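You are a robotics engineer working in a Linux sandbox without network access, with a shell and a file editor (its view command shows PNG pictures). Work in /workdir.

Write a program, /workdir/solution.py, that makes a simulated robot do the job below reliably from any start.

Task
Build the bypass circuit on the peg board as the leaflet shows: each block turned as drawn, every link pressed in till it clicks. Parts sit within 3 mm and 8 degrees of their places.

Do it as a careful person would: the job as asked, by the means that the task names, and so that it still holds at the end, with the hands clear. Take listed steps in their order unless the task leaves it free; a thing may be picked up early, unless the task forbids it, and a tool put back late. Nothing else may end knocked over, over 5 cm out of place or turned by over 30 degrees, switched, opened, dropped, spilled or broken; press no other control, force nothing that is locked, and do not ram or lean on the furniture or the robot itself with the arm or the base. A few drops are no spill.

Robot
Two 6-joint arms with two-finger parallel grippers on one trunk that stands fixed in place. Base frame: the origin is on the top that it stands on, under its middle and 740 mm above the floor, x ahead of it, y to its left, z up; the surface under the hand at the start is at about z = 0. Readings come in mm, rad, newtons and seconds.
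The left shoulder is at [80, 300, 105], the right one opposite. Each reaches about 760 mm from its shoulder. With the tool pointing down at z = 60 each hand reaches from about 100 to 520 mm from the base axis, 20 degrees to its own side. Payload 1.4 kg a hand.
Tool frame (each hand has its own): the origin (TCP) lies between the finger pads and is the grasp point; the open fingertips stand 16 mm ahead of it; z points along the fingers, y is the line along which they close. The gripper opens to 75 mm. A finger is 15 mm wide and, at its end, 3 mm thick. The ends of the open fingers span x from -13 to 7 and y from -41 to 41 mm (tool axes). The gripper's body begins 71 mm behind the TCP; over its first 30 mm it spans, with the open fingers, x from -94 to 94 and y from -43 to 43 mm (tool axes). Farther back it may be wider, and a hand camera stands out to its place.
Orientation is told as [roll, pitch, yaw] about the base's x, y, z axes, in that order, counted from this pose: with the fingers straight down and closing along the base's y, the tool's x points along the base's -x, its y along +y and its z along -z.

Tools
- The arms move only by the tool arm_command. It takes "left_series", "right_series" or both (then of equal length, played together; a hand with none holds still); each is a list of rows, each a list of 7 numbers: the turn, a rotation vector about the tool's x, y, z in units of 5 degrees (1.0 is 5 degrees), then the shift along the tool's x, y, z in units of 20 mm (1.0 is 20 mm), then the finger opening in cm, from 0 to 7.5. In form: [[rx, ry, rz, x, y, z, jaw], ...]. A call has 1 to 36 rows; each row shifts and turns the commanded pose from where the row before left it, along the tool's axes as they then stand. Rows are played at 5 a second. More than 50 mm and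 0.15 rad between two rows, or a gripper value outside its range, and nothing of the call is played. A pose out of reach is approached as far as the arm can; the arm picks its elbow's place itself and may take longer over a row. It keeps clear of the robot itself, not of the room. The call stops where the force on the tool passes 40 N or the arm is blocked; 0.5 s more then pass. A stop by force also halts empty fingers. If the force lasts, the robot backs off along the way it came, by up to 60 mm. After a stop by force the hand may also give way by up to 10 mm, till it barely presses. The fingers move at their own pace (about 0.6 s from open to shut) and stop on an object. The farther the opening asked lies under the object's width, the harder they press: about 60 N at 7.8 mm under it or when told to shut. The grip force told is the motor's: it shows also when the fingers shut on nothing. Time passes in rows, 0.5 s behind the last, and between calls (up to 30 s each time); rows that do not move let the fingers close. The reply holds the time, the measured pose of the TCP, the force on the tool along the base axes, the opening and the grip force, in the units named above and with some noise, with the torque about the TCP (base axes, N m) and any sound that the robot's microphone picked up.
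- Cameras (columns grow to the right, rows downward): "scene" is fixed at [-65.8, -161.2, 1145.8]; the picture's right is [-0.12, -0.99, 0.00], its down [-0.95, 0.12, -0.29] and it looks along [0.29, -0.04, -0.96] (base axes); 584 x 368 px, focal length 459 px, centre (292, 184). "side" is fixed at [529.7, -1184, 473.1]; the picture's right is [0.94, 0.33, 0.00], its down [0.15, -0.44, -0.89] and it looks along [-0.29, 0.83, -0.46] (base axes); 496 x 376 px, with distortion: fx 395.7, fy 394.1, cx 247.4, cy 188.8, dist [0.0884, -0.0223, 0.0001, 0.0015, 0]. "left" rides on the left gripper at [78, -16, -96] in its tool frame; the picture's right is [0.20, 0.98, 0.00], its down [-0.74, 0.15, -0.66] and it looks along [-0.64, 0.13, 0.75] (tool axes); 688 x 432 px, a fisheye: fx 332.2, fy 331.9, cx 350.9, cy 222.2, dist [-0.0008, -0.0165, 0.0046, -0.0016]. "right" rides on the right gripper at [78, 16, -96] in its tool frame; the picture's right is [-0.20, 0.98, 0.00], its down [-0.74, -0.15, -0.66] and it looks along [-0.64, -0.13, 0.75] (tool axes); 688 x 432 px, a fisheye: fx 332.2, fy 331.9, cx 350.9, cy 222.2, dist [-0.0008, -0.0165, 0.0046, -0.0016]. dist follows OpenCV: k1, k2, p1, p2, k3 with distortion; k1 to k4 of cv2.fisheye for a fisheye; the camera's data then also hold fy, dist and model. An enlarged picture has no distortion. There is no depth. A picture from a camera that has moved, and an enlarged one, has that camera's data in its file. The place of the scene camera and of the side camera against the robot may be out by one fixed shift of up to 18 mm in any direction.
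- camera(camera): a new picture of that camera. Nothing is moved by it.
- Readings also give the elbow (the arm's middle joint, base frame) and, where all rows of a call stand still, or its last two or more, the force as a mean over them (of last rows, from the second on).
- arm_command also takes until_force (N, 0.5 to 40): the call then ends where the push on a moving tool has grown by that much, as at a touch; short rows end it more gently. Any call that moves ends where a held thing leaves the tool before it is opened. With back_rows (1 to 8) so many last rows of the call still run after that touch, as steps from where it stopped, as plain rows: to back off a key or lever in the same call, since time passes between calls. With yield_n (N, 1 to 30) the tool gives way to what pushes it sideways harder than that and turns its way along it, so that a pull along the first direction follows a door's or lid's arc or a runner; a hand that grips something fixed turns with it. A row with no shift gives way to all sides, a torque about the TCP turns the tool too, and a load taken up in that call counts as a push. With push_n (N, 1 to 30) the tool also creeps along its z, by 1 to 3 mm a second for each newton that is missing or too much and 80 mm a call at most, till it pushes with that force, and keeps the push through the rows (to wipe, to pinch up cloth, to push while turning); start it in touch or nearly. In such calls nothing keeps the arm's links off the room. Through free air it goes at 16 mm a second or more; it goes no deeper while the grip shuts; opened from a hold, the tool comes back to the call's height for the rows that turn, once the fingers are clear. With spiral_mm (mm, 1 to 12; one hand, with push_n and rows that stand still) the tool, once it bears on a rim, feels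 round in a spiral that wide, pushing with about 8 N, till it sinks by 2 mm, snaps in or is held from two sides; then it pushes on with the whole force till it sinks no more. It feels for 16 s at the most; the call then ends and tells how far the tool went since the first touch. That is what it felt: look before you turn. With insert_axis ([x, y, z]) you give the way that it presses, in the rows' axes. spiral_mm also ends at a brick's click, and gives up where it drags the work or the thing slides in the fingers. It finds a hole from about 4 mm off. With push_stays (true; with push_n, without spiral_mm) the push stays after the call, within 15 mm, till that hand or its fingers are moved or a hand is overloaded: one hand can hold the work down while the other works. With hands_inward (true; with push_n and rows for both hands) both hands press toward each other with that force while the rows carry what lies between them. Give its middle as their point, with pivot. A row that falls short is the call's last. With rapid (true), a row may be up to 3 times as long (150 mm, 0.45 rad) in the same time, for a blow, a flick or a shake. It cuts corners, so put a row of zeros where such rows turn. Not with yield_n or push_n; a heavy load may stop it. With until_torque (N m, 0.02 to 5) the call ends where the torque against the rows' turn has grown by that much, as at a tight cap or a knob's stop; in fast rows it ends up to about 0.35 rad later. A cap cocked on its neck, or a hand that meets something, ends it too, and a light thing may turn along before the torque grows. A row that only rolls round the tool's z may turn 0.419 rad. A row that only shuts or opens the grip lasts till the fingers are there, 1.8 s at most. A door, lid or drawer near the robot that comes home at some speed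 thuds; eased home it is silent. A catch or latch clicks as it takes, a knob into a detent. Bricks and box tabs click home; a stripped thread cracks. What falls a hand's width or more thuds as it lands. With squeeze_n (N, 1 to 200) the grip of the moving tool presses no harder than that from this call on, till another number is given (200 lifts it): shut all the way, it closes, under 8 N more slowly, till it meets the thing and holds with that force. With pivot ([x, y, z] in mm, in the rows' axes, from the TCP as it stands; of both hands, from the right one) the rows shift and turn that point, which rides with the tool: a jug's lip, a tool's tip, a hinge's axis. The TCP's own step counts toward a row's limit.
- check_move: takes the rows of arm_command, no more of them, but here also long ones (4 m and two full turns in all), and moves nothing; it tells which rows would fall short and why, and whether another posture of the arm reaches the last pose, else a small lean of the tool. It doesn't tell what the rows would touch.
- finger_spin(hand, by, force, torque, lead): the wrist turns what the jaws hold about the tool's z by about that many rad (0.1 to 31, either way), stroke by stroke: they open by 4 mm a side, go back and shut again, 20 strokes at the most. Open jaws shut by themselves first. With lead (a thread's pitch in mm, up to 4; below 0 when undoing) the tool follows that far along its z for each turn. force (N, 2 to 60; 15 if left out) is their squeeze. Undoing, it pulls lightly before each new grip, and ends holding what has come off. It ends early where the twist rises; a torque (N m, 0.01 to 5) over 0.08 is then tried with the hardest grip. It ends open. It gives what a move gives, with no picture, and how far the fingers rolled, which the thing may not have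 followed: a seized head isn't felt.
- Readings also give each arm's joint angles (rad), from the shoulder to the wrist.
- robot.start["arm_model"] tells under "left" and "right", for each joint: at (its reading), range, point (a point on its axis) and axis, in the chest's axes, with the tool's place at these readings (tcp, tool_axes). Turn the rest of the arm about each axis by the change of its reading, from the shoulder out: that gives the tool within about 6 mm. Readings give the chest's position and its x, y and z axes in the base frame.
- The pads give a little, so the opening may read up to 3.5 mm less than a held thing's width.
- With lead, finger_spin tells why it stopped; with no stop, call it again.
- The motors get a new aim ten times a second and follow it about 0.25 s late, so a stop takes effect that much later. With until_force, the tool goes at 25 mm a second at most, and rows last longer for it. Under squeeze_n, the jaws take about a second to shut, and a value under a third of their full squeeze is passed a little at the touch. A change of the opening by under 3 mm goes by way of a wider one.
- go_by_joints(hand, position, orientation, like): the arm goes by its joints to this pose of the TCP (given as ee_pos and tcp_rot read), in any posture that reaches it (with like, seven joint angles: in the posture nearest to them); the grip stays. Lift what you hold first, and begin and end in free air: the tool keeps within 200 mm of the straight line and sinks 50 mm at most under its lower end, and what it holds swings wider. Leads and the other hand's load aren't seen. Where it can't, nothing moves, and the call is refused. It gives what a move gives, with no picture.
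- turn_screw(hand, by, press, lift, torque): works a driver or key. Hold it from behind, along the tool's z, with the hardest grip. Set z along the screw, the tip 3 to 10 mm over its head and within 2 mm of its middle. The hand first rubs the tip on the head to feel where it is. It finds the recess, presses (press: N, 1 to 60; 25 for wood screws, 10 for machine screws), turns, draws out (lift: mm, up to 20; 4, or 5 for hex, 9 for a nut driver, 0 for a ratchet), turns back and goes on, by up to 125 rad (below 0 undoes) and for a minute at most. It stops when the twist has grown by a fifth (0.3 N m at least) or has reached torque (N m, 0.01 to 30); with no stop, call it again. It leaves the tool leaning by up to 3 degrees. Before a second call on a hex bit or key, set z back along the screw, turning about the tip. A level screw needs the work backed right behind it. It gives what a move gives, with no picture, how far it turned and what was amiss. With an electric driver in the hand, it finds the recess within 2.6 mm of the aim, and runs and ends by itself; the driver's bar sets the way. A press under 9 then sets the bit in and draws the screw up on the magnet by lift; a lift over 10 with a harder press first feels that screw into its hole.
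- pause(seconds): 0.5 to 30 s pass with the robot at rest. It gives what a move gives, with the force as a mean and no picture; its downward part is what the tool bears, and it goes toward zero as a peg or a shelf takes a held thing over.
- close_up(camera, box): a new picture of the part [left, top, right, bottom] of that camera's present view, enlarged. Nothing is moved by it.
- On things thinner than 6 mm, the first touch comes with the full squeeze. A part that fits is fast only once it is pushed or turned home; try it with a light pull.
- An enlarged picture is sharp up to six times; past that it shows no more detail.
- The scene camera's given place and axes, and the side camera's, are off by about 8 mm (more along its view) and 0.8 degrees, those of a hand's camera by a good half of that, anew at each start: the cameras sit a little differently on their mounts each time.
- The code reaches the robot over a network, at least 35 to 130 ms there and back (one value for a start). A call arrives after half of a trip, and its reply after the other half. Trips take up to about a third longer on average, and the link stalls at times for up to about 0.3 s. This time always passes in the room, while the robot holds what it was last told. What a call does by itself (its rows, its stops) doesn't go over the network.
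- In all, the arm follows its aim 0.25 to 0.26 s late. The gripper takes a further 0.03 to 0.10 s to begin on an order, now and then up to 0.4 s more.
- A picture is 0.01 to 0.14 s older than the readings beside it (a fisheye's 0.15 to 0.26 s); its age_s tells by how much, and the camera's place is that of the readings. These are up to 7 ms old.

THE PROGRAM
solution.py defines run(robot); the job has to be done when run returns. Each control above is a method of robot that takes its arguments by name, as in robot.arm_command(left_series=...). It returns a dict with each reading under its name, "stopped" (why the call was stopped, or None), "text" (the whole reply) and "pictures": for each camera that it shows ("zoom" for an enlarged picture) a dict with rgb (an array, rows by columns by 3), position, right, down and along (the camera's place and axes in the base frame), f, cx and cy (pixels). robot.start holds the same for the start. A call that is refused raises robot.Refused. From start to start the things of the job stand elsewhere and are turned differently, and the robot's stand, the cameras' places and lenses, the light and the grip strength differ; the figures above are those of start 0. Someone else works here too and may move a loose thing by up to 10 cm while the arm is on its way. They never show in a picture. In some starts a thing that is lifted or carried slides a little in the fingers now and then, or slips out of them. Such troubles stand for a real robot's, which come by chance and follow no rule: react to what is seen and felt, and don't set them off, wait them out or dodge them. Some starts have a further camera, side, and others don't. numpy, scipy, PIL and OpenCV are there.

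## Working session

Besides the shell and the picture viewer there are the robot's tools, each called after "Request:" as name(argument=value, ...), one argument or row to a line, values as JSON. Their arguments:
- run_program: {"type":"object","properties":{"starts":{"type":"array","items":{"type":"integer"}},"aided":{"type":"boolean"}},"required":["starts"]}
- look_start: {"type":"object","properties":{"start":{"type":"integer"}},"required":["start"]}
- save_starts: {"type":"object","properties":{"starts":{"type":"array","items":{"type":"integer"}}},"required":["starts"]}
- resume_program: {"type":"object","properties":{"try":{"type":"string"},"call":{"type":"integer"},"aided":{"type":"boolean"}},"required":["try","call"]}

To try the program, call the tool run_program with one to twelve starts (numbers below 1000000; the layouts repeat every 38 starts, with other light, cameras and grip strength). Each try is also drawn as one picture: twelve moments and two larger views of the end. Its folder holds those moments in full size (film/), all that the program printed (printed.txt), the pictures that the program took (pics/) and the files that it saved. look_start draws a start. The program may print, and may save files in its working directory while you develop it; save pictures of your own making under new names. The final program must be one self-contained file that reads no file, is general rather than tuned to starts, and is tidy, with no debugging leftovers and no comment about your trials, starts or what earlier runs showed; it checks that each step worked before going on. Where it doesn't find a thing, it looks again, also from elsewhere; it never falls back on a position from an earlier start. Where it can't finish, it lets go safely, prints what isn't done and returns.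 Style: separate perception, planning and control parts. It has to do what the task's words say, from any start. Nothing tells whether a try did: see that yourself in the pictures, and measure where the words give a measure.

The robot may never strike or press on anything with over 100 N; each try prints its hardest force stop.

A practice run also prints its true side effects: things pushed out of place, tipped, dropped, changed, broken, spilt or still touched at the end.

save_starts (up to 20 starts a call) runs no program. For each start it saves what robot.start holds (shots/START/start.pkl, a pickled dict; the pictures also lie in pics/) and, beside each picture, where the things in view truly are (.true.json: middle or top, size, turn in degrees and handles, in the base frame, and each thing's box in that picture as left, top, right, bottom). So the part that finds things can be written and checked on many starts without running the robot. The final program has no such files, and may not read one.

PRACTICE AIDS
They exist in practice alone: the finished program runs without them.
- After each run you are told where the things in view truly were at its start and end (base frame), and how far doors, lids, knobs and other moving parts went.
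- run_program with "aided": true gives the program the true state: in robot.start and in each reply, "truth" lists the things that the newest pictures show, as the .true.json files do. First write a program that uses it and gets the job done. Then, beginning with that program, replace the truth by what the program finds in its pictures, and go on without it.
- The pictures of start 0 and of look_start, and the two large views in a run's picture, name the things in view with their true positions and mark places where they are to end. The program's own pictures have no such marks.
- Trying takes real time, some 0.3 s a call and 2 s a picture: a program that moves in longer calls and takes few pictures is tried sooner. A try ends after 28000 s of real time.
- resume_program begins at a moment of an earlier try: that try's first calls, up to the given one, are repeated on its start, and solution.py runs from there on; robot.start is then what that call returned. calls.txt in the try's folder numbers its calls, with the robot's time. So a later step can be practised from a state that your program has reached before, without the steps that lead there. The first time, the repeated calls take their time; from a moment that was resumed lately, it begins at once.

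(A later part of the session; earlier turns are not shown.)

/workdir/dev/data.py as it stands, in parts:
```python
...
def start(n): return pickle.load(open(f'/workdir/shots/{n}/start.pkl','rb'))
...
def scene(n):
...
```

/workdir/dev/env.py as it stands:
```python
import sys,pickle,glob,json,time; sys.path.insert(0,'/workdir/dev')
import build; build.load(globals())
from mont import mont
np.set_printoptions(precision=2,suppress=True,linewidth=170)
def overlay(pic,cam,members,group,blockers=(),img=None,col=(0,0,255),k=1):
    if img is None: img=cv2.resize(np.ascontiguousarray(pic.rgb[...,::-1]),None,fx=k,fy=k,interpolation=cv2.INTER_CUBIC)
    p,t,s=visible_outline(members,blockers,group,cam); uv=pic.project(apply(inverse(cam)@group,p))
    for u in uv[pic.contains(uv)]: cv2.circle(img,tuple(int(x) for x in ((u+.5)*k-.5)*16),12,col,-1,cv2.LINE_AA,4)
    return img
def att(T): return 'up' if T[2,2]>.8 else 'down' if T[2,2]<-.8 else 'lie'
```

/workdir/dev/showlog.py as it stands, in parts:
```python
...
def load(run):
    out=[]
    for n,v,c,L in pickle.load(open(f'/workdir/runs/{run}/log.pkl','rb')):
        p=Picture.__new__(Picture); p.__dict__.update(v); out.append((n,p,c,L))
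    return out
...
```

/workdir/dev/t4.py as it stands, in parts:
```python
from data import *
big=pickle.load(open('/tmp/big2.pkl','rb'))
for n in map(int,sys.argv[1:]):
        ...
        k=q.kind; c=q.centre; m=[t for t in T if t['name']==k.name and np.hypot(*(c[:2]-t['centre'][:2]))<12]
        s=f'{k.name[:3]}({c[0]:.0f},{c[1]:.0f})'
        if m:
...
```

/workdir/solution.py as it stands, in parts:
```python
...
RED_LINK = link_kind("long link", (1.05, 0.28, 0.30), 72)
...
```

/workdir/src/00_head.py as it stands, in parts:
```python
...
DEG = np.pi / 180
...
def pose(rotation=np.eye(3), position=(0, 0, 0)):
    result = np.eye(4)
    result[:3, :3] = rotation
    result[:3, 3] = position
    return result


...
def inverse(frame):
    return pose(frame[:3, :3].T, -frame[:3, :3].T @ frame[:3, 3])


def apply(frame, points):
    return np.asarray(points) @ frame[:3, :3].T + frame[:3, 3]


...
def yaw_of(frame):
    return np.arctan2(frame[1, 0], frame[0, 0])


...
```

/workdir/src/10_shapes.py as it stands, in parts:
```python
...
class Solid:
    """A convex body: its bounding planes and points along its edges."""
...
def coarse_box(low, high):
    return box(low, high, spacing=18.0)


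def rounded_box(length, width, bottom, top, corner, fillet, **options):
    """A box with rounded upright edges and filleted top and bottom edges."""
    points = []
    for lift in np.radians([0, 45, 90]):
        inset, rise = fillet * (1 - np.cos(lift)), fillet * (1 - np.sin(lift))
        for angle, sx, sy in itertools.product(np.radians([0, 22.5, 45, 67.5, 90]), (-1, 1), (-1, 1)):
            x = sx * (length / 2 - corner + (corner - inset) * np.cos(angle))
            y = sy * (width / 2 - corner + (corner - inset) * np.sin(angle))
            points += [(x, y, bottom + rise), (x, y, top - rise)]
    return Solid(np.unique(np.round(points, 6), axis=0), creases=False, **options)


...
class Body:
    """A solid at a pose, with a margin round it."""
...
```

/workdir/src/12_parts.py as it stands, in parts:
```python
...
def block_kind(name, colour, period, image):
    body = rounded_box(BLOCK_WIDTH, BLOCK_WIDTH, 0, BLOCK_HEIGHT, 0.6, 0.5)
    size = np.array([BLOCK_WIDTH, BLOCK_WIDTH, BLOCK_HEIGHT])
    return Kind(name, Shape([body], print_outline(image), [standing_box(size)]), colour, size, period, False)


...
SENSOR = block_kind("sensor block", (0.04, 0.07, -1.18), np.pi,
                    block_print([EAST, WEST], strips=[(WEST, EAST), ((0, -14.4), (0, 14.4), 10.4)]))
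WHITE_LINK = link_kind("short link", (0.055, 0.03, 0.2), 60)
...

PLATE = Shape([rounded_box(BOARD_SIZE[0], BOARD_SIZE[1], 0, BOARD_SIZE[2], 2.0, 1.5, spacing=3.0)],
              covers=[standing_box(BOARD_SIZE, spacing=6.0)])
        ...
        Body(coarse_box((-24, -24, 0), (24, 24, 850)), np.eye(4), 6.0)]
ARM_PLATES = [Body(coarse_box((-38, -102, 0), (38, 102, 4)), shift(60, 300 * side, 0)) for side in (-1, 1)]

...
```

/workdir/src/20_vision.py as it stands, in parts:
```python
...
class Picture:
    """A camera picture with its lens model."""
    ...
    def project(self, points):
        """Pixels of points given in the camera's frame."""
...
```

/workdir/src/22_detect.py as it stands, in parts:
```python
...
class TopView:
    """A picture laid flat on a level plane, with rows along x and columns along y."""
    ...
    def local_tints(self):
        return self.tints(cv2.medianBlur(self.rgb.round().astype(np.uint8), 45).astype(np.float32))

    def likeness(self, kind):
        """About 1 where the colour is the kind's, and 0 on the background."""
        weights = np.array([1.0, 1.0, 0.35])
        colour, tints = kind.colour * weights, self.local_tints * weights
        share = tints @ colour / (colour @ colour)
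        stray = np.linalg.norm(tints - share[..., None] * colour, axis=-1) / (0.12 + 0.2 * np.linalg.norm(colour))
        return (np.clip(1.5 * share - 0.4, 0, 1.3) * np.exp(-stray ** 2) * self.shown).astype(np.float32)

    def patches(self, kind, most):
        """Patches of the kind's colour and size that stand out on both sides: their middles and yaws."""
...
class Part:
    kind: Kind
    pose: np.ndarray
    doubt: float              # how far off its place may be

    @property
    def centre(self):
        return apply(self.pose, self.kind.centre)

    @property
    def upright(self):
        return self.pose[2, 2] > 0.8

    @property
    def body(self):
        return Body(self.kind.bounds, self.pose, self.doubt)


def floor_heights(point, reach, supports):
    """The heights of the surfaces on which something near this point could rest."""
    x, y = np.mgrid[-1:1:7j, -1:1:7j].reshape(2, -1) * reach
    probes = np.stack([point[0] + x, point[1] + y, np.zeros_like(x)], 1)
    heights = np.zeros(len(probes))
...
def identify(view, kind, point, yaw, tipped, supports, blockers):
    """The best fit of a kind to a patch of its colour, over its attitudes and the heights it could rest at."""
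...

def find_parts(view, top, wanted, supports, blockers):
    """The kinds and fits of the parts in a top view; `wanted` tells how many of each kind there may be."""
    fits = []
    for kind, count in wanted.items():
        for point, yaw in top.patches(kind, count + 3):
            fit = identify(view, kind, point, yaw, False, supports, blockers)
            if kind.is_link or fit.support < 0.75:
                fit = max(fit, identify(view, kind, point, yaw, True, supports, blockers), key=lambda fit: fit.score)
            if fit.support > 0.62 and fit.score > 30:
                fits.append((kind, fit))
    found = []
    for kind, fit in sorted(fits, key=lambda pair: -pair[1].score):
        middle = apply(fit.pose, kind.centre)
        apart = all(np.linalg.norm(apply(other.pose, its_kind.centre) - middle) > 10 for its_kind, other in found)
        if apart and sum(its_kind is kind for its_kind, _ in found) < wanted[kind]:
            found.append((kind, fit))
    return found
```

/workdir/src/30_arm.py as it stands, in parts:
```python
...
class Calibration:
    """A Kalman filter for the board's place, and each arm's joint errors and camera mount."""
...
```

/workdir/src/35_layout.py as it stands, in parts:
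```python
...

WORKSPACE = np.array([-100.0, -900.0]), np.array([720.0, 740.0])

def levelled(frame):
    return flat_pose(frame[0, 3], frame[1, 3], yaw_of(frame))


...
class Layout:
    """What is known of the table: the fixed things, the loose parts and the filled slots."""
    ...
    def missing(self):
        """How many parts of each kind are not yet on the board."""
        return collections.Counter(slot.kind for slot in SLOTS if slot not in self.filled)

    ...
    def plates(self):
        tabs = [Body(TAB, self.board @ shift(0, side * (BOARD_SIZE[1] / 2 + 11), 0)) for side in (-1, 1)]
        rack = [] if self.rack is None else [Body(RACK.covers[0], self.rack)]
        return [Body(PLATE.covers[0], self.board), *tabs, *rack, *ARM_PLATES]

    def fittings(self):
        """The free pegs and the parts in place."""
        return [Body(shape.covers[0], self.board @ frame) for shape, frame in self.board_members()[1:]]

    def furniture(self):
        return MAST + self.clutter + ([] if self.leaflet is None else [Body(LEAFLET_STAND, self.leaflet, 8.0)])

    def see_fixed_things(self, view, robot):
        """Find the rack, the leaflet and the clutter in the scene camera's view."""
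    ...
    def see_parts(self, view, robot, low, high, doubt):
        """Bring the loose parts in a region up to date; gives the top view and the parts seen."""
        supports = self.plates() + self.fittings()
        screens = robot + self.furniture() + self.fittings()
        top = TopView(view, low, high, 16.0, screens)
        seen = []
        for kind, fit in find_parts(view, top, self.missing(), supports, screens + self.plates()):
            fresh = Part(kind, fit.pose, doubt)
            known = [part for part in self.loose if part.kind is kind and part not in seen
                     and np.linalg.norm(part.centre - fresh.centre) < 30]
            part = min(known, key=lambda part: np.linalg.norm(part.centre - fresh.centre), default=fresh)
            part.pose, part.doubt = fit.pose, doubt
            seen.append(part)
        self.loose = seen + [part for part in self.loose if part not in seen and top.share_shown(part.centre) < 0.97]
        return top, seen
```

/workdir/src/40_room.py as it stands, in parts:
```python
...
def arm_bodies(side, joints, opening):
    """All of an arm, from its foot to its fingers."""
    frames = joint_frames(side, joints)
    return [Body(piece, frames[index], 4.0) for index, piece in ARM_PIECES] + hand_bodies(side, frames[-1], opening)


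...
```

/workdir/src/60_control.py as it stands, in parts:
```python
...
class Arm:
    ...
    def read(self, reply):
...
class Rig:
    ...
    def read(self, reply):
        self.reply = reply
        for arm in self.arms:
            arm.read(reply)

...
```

View /workdir/dev/m1.png

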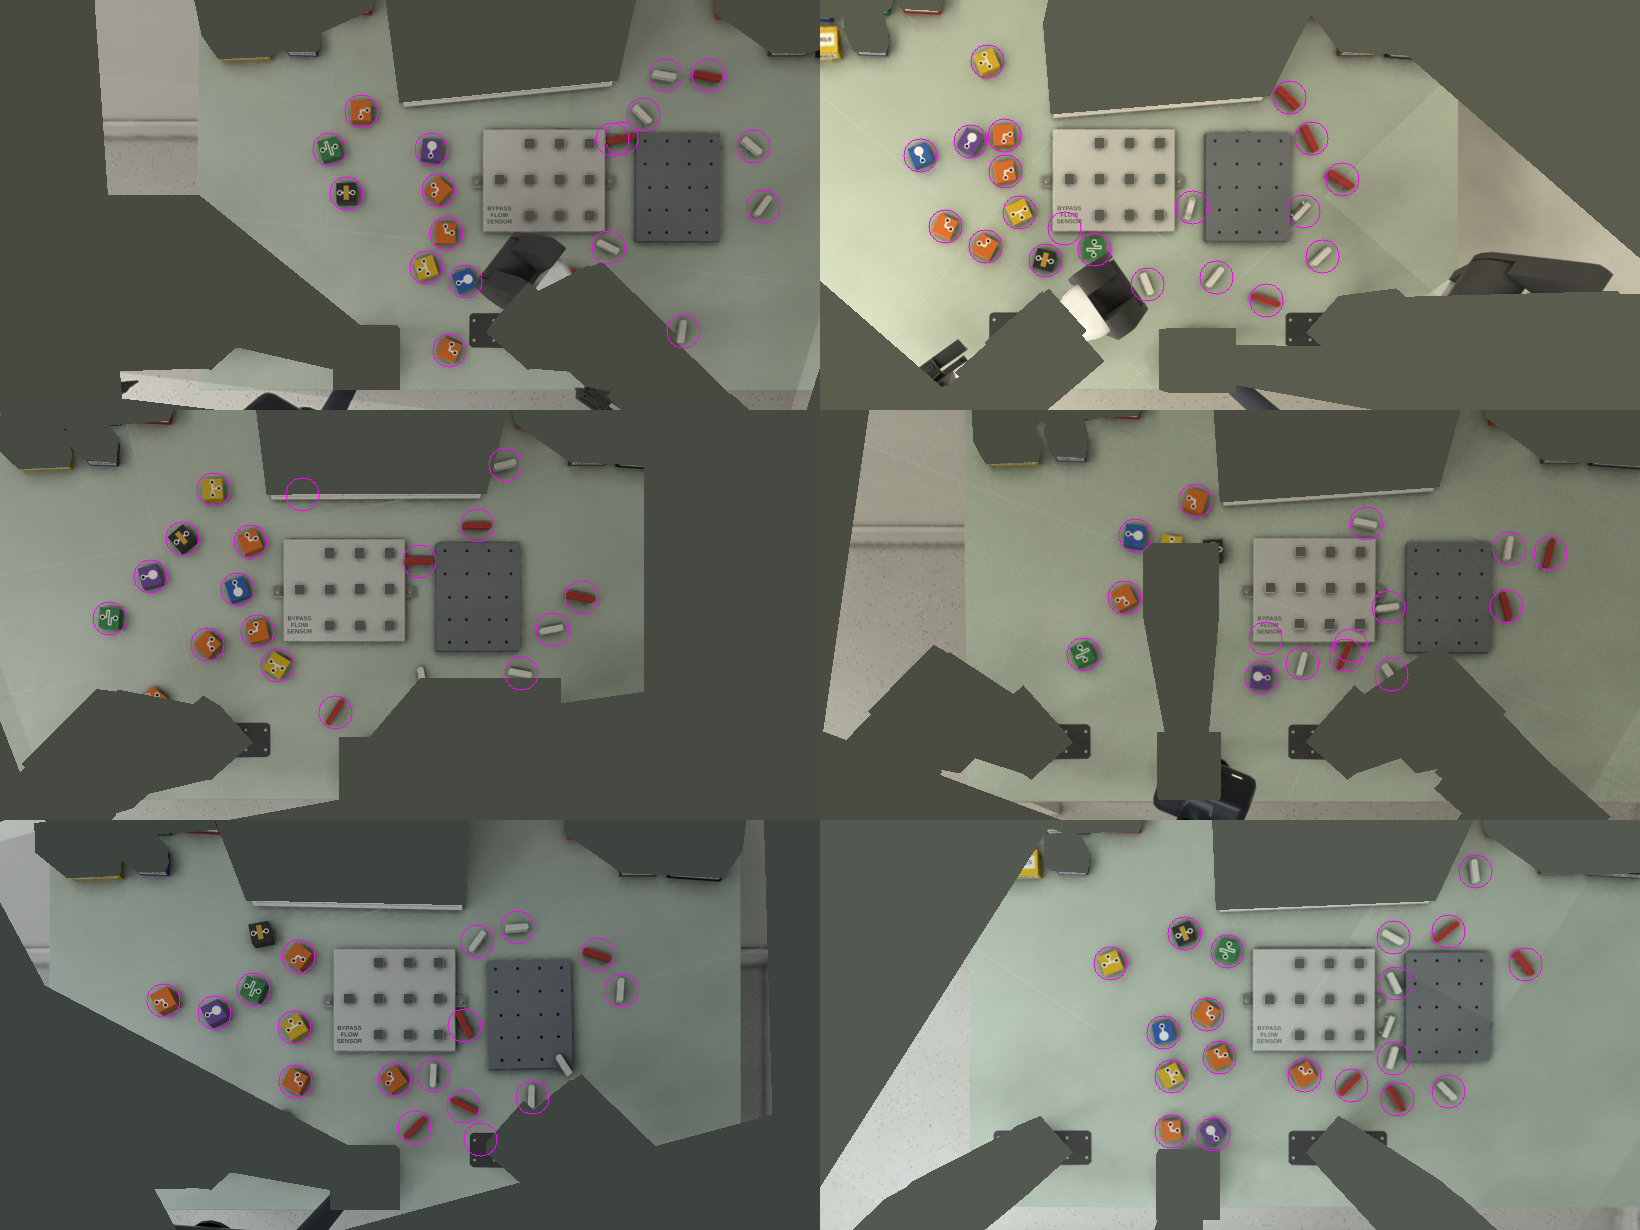

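```bash
cd /workdir/dev; cat > t5.py <<'E'
from data import *
ims=[]
for n in (0,7,18,5):
    d=start(n)['pictures']['side']; p=Picture(d); im=cv2.resize(p.rgb[...,::-1].copy(),None,fx=1.6,fy=1.6,interpolation=cv2.INTER_CUBIC)
    for z in range(0,700,100):
        u=p.project(apply(inverse(p.told),[0,0,z])); cv2.circle(im,tuple(int(x*1.6) for x in u),3,(0,0,255),-1)
    print(p.told[:3,3]); ims.append(im[:600,:790])
cv2.imwrite('m1.png',np.vstack([np.hstack(ims[:2]),np.hstack(ims[2:])]))
E
python3 t5.py
```

```text
[  529.7 -1184.    473.1]
[-630.8 -961.6  565.7]
[  -40.5 -1133.9   411.8]
[-434.7 1443.2  471.9]
```

View /workdir/dev/m1.png

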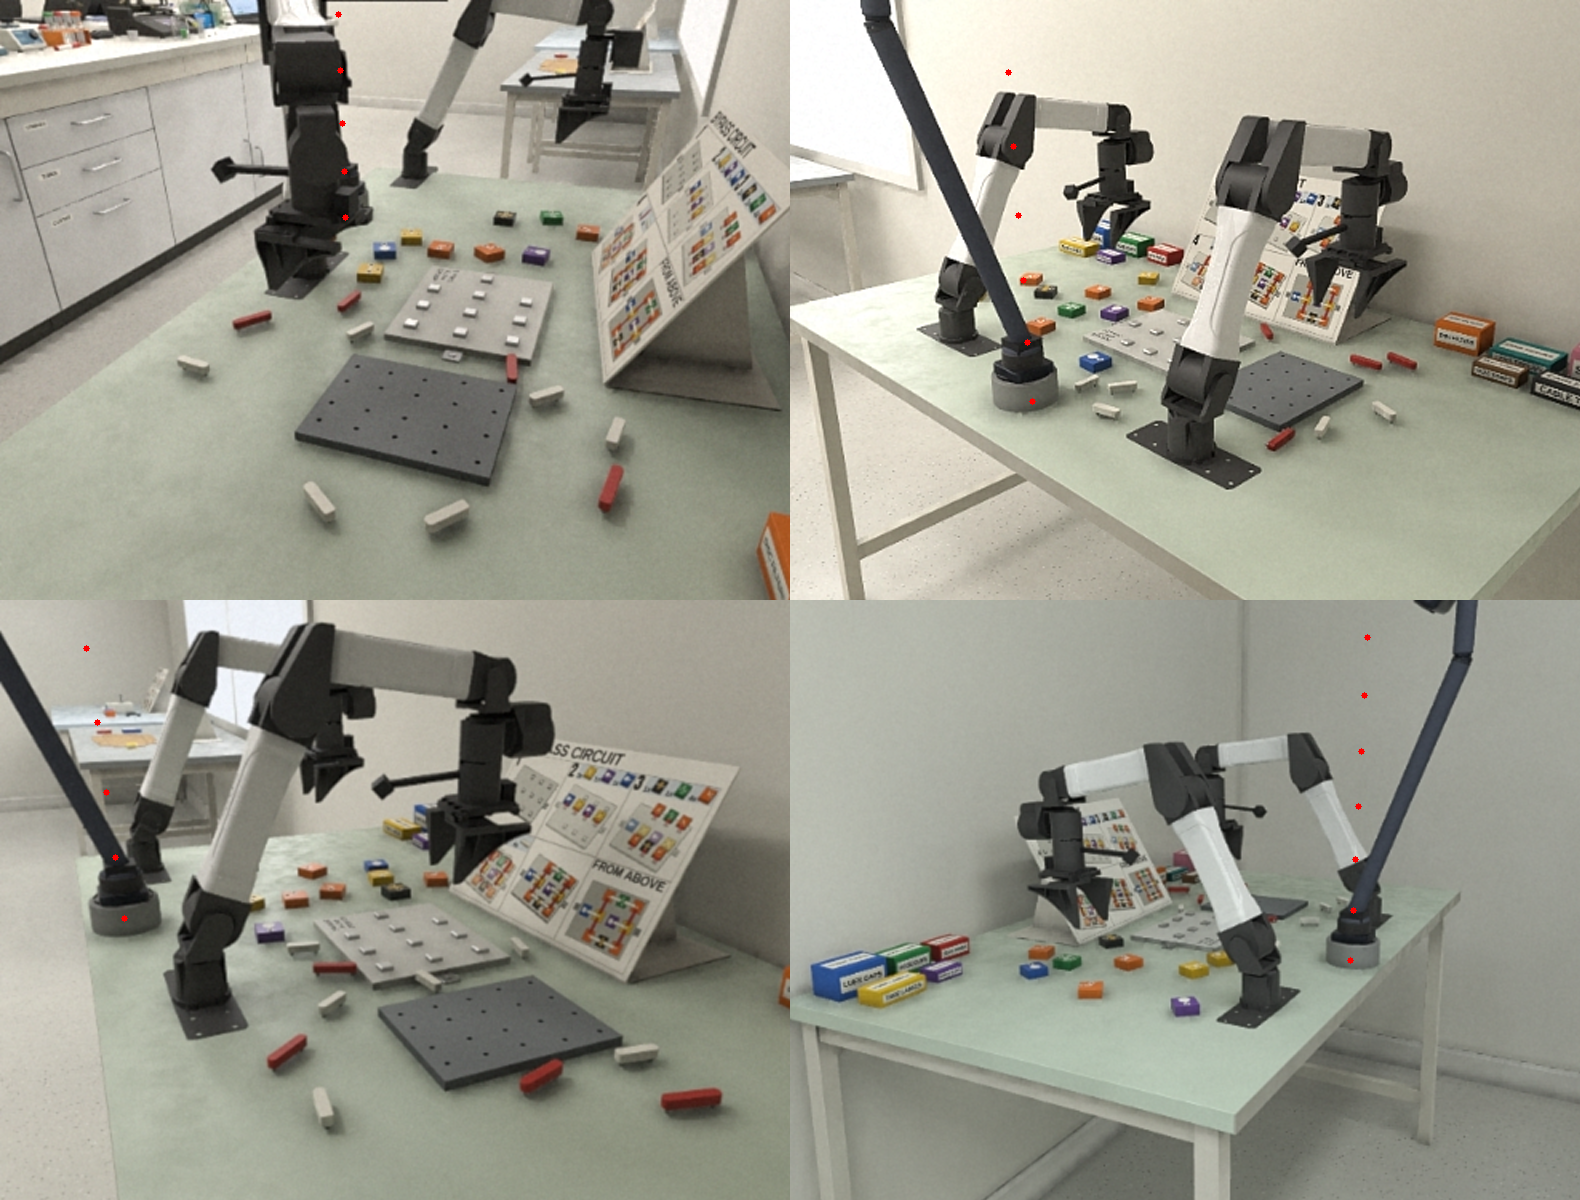

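```bash
cd /workdir; python3 - <<'E'
p='/workdir/src/12_parts.py'; s=open(p).read()
a=s.index("MAST = "); b=s.index("ARM_PLATES")
s=s[:a]+'''MAST = [Body(solid, np.eye(4), 3.0) for solid in (
    Solid([(55 * np.cos(a), 55 * np.sin(a), z) for a in np.arange(12) * np.pi / 6 for z in (0, 45)], spacing=18.0),
    coarse_box((-38, -38, 0), (38, 38, 100)),
    Solid([(x + dx, dy, z) for x, z in ((0, 90), (-210, 580)) for dx in (-24, 24) for dy in (-22, 22)], spacing=18.0))]
'''+s[b:]
open(p,'w').write(s)
E
cat > dev/t5.py <<'E'
from data import *
big=pickle.load(open('/tmp/big2.pkl','rb')); ims=[]
for n,K,c in ((19,SENSOR,(491,217)),(6,SENSOR,(440,-82)),(8,SENSOR,(395,35)),(19,WHITE_LINK,(227,-388)),(11,WHITE_LINK,(308,-397)),(3,WHITE_LINK,(128,166))):
    p=scene(n); cam,B,Rk,Lf,off=big[n]; X=inverse(levelled(off)); cam=X@cam; B=X@levelled(B); v=(p,cam); c=np.array(c)
    C=Calibration(); C.state[:3]=B[0,3],B[1,3],yaw_of(B); L=Layout(C); L.rack=X@levelled(Rk)
    top=TopView(v,c-100,c+100,16,L.fittings()); lk=top.likeness(K); ps=top.patches(K,3)
    print(n,[(q.round(),round(y/DEG),(lambda f:(round(f.support,2),round(f.score)))(identify(v,K,q,y,False,L.plates(),L.plates()))) for q,y in ps], top.local_tints[48:53,48:53].mean((0,1)))
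    ims.append(cv2.resize(np.vstack([top.rgb[...,::-1],np.dstack([lk*190]*3)]).astype('u1'),None,fx=2.6,fy=2.6))
cv2.imwrite('m1.png',np.hstack(ims))
E
cd dev; python3 t5.py
```

```text
19 [(array([487., 213.,  16.]), 10, (np.float64(0.9), 254))] [ 0.24 -0.73 -0.23]
6 [(array([440., -84.,  16.]), 80, (np.float64(0.92), 261))] [ 0.23 -0.71 -0.27]
8 [(array([397.,  31.,  16.]), 0, (np.float64(0.84), 212))] [ 0.22 -0.66 -0.21]
19 [(array([ 165., -324.,   16.]), 0, (np.float64(0.96), 110)), (array([ 227., -388.,   16.]), 40, (np.float64(0.93), 102)), (array([ 191., -328.,   16.]), 170, (np.float64(0.54), 5))] [0.07 0.02 0.5 ]
11 [(array([ 244., -407.,   16.]), 160, (np.float64(0.97), 112)), (array([ 304., -397.,   16.]), 160, (np.float64(0.52), 4)), (array([ 394., -407.,   16.]), 30, (np.float64(0.97), 112))] [0.07 0.03 0.35]
3 [(array([152.,  86.,  16.]), 20, (np.float64(0.97), 113)), (array([132., 228.,  16.]), 90, (np.float64(0.37), -35)), (array([ 62., 178.,  16.]), 170, (np.float64(0.26), -59))] [ 0.   -0.   -0.41]
```

View /workdir/dev/m1.png

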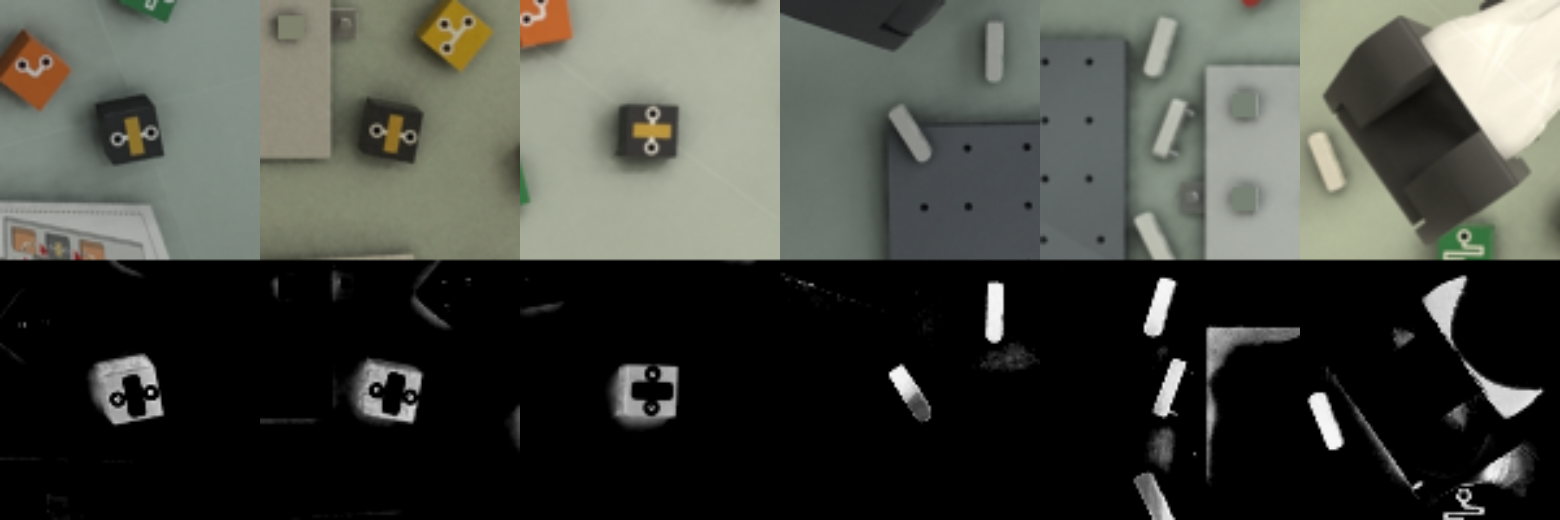

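```bash
cd /workdir; python3 - <<'E'
p='/workdir/src/22_detect.py'; s=open(p).read()
s=s.replace('''    doubt: float              # how far off its place may be
''','''    doubt: float = 0.0        # how far off its place may be
    score: float = 0.0        # of the fit that found it
''')
s=s.replace('''        return Body(self.kind.bounds, self.pose, self.doubt)
''','''        return Body(self.kind.bounds, self.pose, self.doubt)

    def overlaps(self, other):
        core = self.kind.centre + np.outer(np.linspace(-0.4, 0.4, 9), (self.kind.size[0], 0, 0))
        inside = apply(inverse(other.pose) @ self.pose, core) - other.kind.centre
        return bool(np.any(np.all(np.abs(inside) < other.kind.size / 2 + (0, 2, 0), 1)))
''')
a=s.index("def find_parts")
s=s[:a]+'''def find_parts(view, top, wanted, supports, blockers):
    """The parts in a top view; `wanted` tells how many of each kind there may be."""
    candidates = []
    for kind, count in wanted.items():
        for point, yaw in top.patches(kind, count + 10):
            fit = identify(view, kind, point, yaw, False, supports, blockers)
            if kind.is_link or fit.support < 0.7:
                tipped = identify(view, kind, point, yaw, True, supports, blockers)
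                if tipped.score > fit.score and (kind.is_link or tipped.support > 0.8):
                    fit = tipped
            if fit.support > 0.62 and fit.score > 30:
                candidates.append(Part(kind, fit.pose, score=fit.score))
    found = []
    for part in sorted(candidates, key=lambda part: -part.score):
        if (sum(other.kind is part.kind for other in found) < wanted[part.kind]
                and not any(part.overlaps(other) or other.overlaps(part) for other in found)):
            found.append(part)
    return found


'''
open(p,'w').write(s)
p='/workdir/src/35_layout.py'; s=open(p).read()
s=s.replace('''        for kind, fit in find_parts(view, top, self.missing(), supports, screens + self.plates()):
            fresh = Part(kind, fit.pose, doubt)
            known = [part for part in self.loose if part.kind is kind and''','''        for fresh in find_parts(view, top, self.missing(), supports, screens + self.plates()):
            known = [part for part in self.loose if part.kind is fresh.kind and''')
s=s.replace("part.pose, part.doubt = fit.pose, doubt","part.pose, part.doubt, part.score = fresh.pose, doubt, fresh.score")
s=s.replace("np.array([-100.0, -900.0])","np.array([-70.0, -900.0])")
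open(p,'w').write(s)
E
cd dev; sed -i "s/s=f'{k.name\[:3\]}({c\[0\]:.0f},{c\[1\]:.0f})'/s=f'{k.name[:3]}({c[0]:.0f},{c[1]:.0f}){q.score:.0f}'/" t4.py; export OMP_NUM_THREADS=1; (python3 t4.py 0 1 2 3 4 5 6 7 8 9 >/tmp/a & python3 t4.py 10 11 12 13 14 15 16 17 18 19 >/tmp/b; wait; cat /tmp/a /tmp/b)
```

```text
0 3+6s True True 3 red 2 BAD MISS ('tee', [167.0, -288.0], 0.99)
1 3+6s True True 2 red 4 BAD MISS ('sen', [177.0, 323.0], 0.32)
2 3+7s True True 3 red 4 BAD sho(262,-152)70 MISS ('sho', [143.0, -357.0], 0.09)
3 3+7s True True 4 red 4 BAD sho(263,251)51 MISS ('sho', [128.0, 166.0], 1.0)
4 4+7s True True 3 red 4 BAD sho(440,-467)54 sho(276,-256)54 MISS ('sho', [112.0, -464.0], 0.1) ('sho', [109.0, -573.0], 0.28)
5 3+7s True True 3 red 4 BAD MISS
6 3+6s True True 4 red 4 BAD MISS
7 3+5s True True 4 red 3 BAD sho(117,-95)76 YAW0 up->lie MISS
8 3+7s True True 3 red 4 BAD sho(106,-425)91 YAW-3 up->lie MISS
9 3+7s True True 4 red 4 BAD MISS
10 3+5s True True 4 red 4 BAD MISS ('elb', [139.0, 432.0], 0.32)
11 3+7s True True 3 red 4 BAD sho(267,-155)51 MISS ('sho', [308.0, -397.0], 0.99)
12 4+7s True True 3 red 4 BAD sho(133,-36)87 YAW-0 up->lie MISS
13 3+6s True True 3 red 4 BAD MISS
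14 3+6s True True 3 red 4 BAD MISS
15 3+5s True True 4 red 4 BAD MISS
16 3+6s True True 3 red 3 BAD MISS
17 3+6s True True 6 red 4 BAD MISS
18 3+6s True True 4 red 3 BAD sho(264,-150)76 MISS ('sho', [117.0, -592.0], 0.0)
19 3+6s True True 4 red 4 BAD sho(556,147)44 MISS ('sho', [227.0, -388.0], 0.99)
```

```bash
cd /workdir/dev; cat > t5.py <<'E'
from data import *
big=pickle.load(open('/tmp/big2.pkl','rb')); ims=[]
for n,K,c in ((19,WHITE_LINK,(227,-388)),(11,WHITE_LINK,(308,-397)),(16,RED_LINK,(120,-370)),(0,RED_LINK,(440,-490))):
    p=scene(n); cam,B,Rk,Lf,off=big[n]; X=inverse(levelled(off)); cam=X@cam; B=X@levelled(B); v=(p,cam); c=np.array(c)
    C=Calibration(); C.state[:3]=B[0,3],B[1,3],yaw_of(B); L=Layout(C)
    arms=[b for s in (1,-1) for b in arm_bodies(s,np.array([2.3*s,.1,1.6,1.44,0,0]),75)]; L.see_fixed_things(v,arms)
    top=TopView(v,*WORKSPACE,16,L.fittings()+arms+L.furniture()); ps=top.patches(K,30); print(n,len(ps),L.rack[:2,3],(X@Rk)[:2,3])
    for i,(q,y) in enumerate(ps):
        if np.hypot(*(q[:2]-c))<40:
            for tp in (False,True):
                f=identify(v,K,q,y,tp,L.plates()+L.fittings(),L.plates()+arms); print('  ',i,q,round(y/DEG),round(f.support,2),round(f.score),f.count,f.pose[:3,3],f.pose[2,:3])
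E
python3 t5.py
```

```text
19 30 [ 331.85 -320.47] [ 334.81 -320.6 ]
   18 [ 228. -388.   16.] 40 0.93 102 120 [ 226.13 -387.09   11.65] [-0.  0.  1.]
   18 [ 228. -388.   16.] 40 0.75 77 162 [ 234.9  -398.23   17.87] [-0.   -1.    0.04]
11 30 [ 346.1  -518.61] [ 346.26 -522.3 ]
   4 [ 304. -398.   16.] 160 0.57 17 120 [ 305.65 -401.53   -0.02] [ 0. -0.  1.]
   4 [ 304. -398.   16.] 160 0.59 30 166 [ 311.22 -389.01    5.89] [ 0. -1. -0.]
   21 [ 330. -402.   16.] 0 0.27 -56 120 [ 325.25 -394.86   -0.39] [ 0.03 -0.04  1.  ]
   21 [ 330. -402.   16.] 0 0.25 -84 162 [ 323.37 -406.93   11.99] [ 0. -1. -0.]
16 8 [ 346.59 -518.34] [ 349.58 -518.72]
0 6 [ 346.05 -618.79] [ 349.07 -622.27]
   1 [ 442. -504.   16.] 100 0.85 102 148 [ 443.02 -503.61   -0.41] [ 0.02 -0.01  1.  ]
   1 [ 442. -504.   16.] 100 0.76 85 166 [ 458.29 -505.74    6.05] [-0.   -1.    0.02]
   2 [ 436. -472.   16.] 100 0.63 27 115 [ 437.47 -481.14    3.81] [-0.16 -0.05  0.99]
   2 [ 436. -472.   16.] 100 0.69 40 112 [ 453.67 -481.68    6.14] [-0.   -1.    0.01]
```

```bash
cd /workdir/dev; cat > t5.py <<'E'
from data import *
big=pickle.load(open('/tmp/big2.pkl','rb')); ims=[]
n,K,c=11,WHITE_LINK,(308,-397)
p=scene(n); cam,B,Rk,Lf,off=big[n]; X=inverse(levelled(off)); cam=X@cam; v=(p,cam)
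for yaw in (160,150,170):
    f=identify(v,K,np.array([304,-398,16.]),yaw*DEG,True,[],[]); print(f.support,f.score,yaw_of(f.pose)/DEG,apply(f.pose,K.centre))
    u=p.project(apply(inverse(cam),[308,-397,8])).astype(int); im=overlay(p,cam,[(K.shape,np.eye(4))],f.pose,k=5); ims.append(im[u[1]*5-200:u[1]*5+200,u[0]*5-200:u[0]*5+200])
cv2.imwrite('m1.png',np.hstack(ims))
E
python3 t5.py
```

```text
0.5919573684213152 30.372910194740648 158.50368016069618 [ 306.64 -400.64    5.88]
0.5885912664577765 28.227376743986756 158.3889267848398 [ 306.61 -400.65    5.85]
0.5859286359983906 26.460968059265614 158.6185983981207 [ 306.65 -400.64    5.89]
```

View /workdir/dev/m1.png

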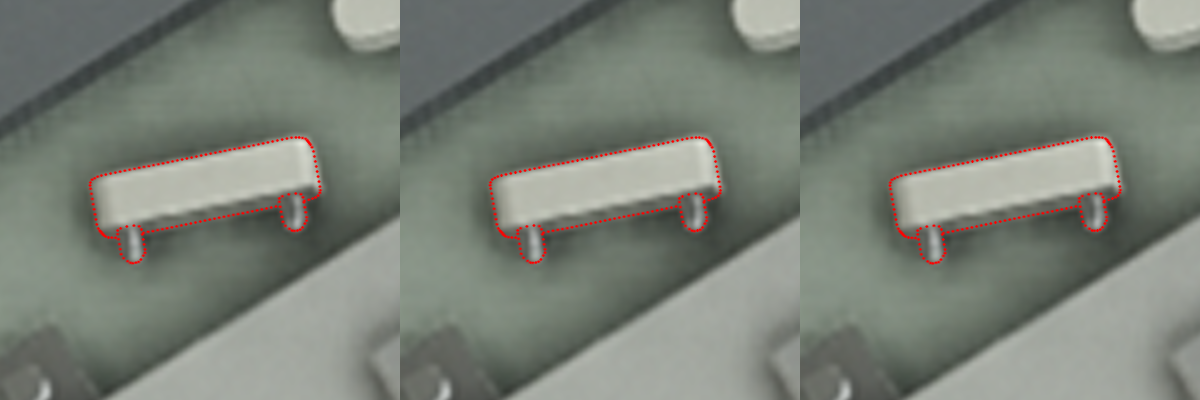

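```bash
cd /workdir; python3 - <<'E'
p='/workdir/src/10_shapes.py'; s=open(p).read()
s=s.replace("axis=0), creases=False, **options)","axis=0), **options)")
open(p,'w').write(s)
p='/workdir/src/12_parts.py'; s=open(p).read()
s=s.replace("BLOCK_HEIGHT, 0.6, 0.5)","BLOCK_HEIGHT, 0.6, 0.5, creases=False)").replace("2.0, 1.5, spacing=3.0)]","2.0, 1.5, spacing=3.0, creases=False)]")
open(p,'w').write(s)
p='/workdir/src/22_detect.py'; s=open(p).read()
s=s.replace("top.patches(kind, count + 10)","top.patches(kind, count + 25)").replace("            if kind.is_link or fit.support < 0.7:","            if fit.support > 0.4 if kind.is_link else fit.support < 0.7:").replace("fit.support > 0.62 and","fit.support > 0.6 and")
open(p,'w').write(s)
E
cd dev;  export OMP_NUM_THREADS=1; (python3 t4.py 0 1 2 3 4 5 6 7 8 9 >/tmp/a & python3 t4.py 10 11 12 13 14 15 16 17 18 19 >/tmp/b; wait; cat /tmp/a /tmp/b)
```

```text
0 3+8s True True 3 red 2 BAD MISS ('tee', [167.0, -288.0], 0.99)
1 3+8s True True 2 red 4 BAD MISS ('sen', [177.0, 323.0], 0.32)
2 3+9s True True 3 red 4 BAD sho(257,-348)119 MISS ('sho', [143.0, -357.0], 0.09)
3 3+8s True True 4 red 4 BAD sho(490,249)70 MISS ('sho', [128.0, 166.0], 1.0)
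4 3+10s True True 3 red 4 BAD sho(257,-397)98 sho(257,-442)52 MISS ('sho', [112.0, -464.0], 0.1) ('sho', [109.0, -573.0], 0.28)
5 3+10s True True 3 red 4 BAD MISS
6 3+9s True True 4 red 4 BAD sho(181,-640)165 YAW-0 up->lie MISS
7 3+8s True True 4 red 3 BAD sho(206,55)134 sho(206,1)124 MISS ('sho', [253.0, -158.0], 0.99) ('sho', [228.0, -397.0], 0.99)
8 3+10s True True 3 red 4 BAD MISS
9 3+10s True True 4 red 4 BAD MISS
10 3+8s True True 4 red 4 BAD MISS ('elb', [139.0, 432.0], 0.32)
11 3+9s True True 3 red 4 BAD MISS
12 3+9s True True 3 red 4 BAD sho(621,-582)139 MISS ('sho', [517.0, -504.0], 0.99)
13 3+7s True True 3 red 4 BAD MISS
14 3+8s True True 3 red 4 BAD MISS
15 3+8s True True 4 red 4 BAD MISS
16 3+8s True True 3 red 3 BAD sho(140,-519)130 YAW-0 up->lie MISS
17 3+8s True True 6 red 4 BAD MISS
18 3+8s True True 4 red 3 BAD sho(328,-134)106 MISS ('sho', [117.0, -592.0], 0.0)
19 3+8s True True 4 red 4 BAD MISS
```

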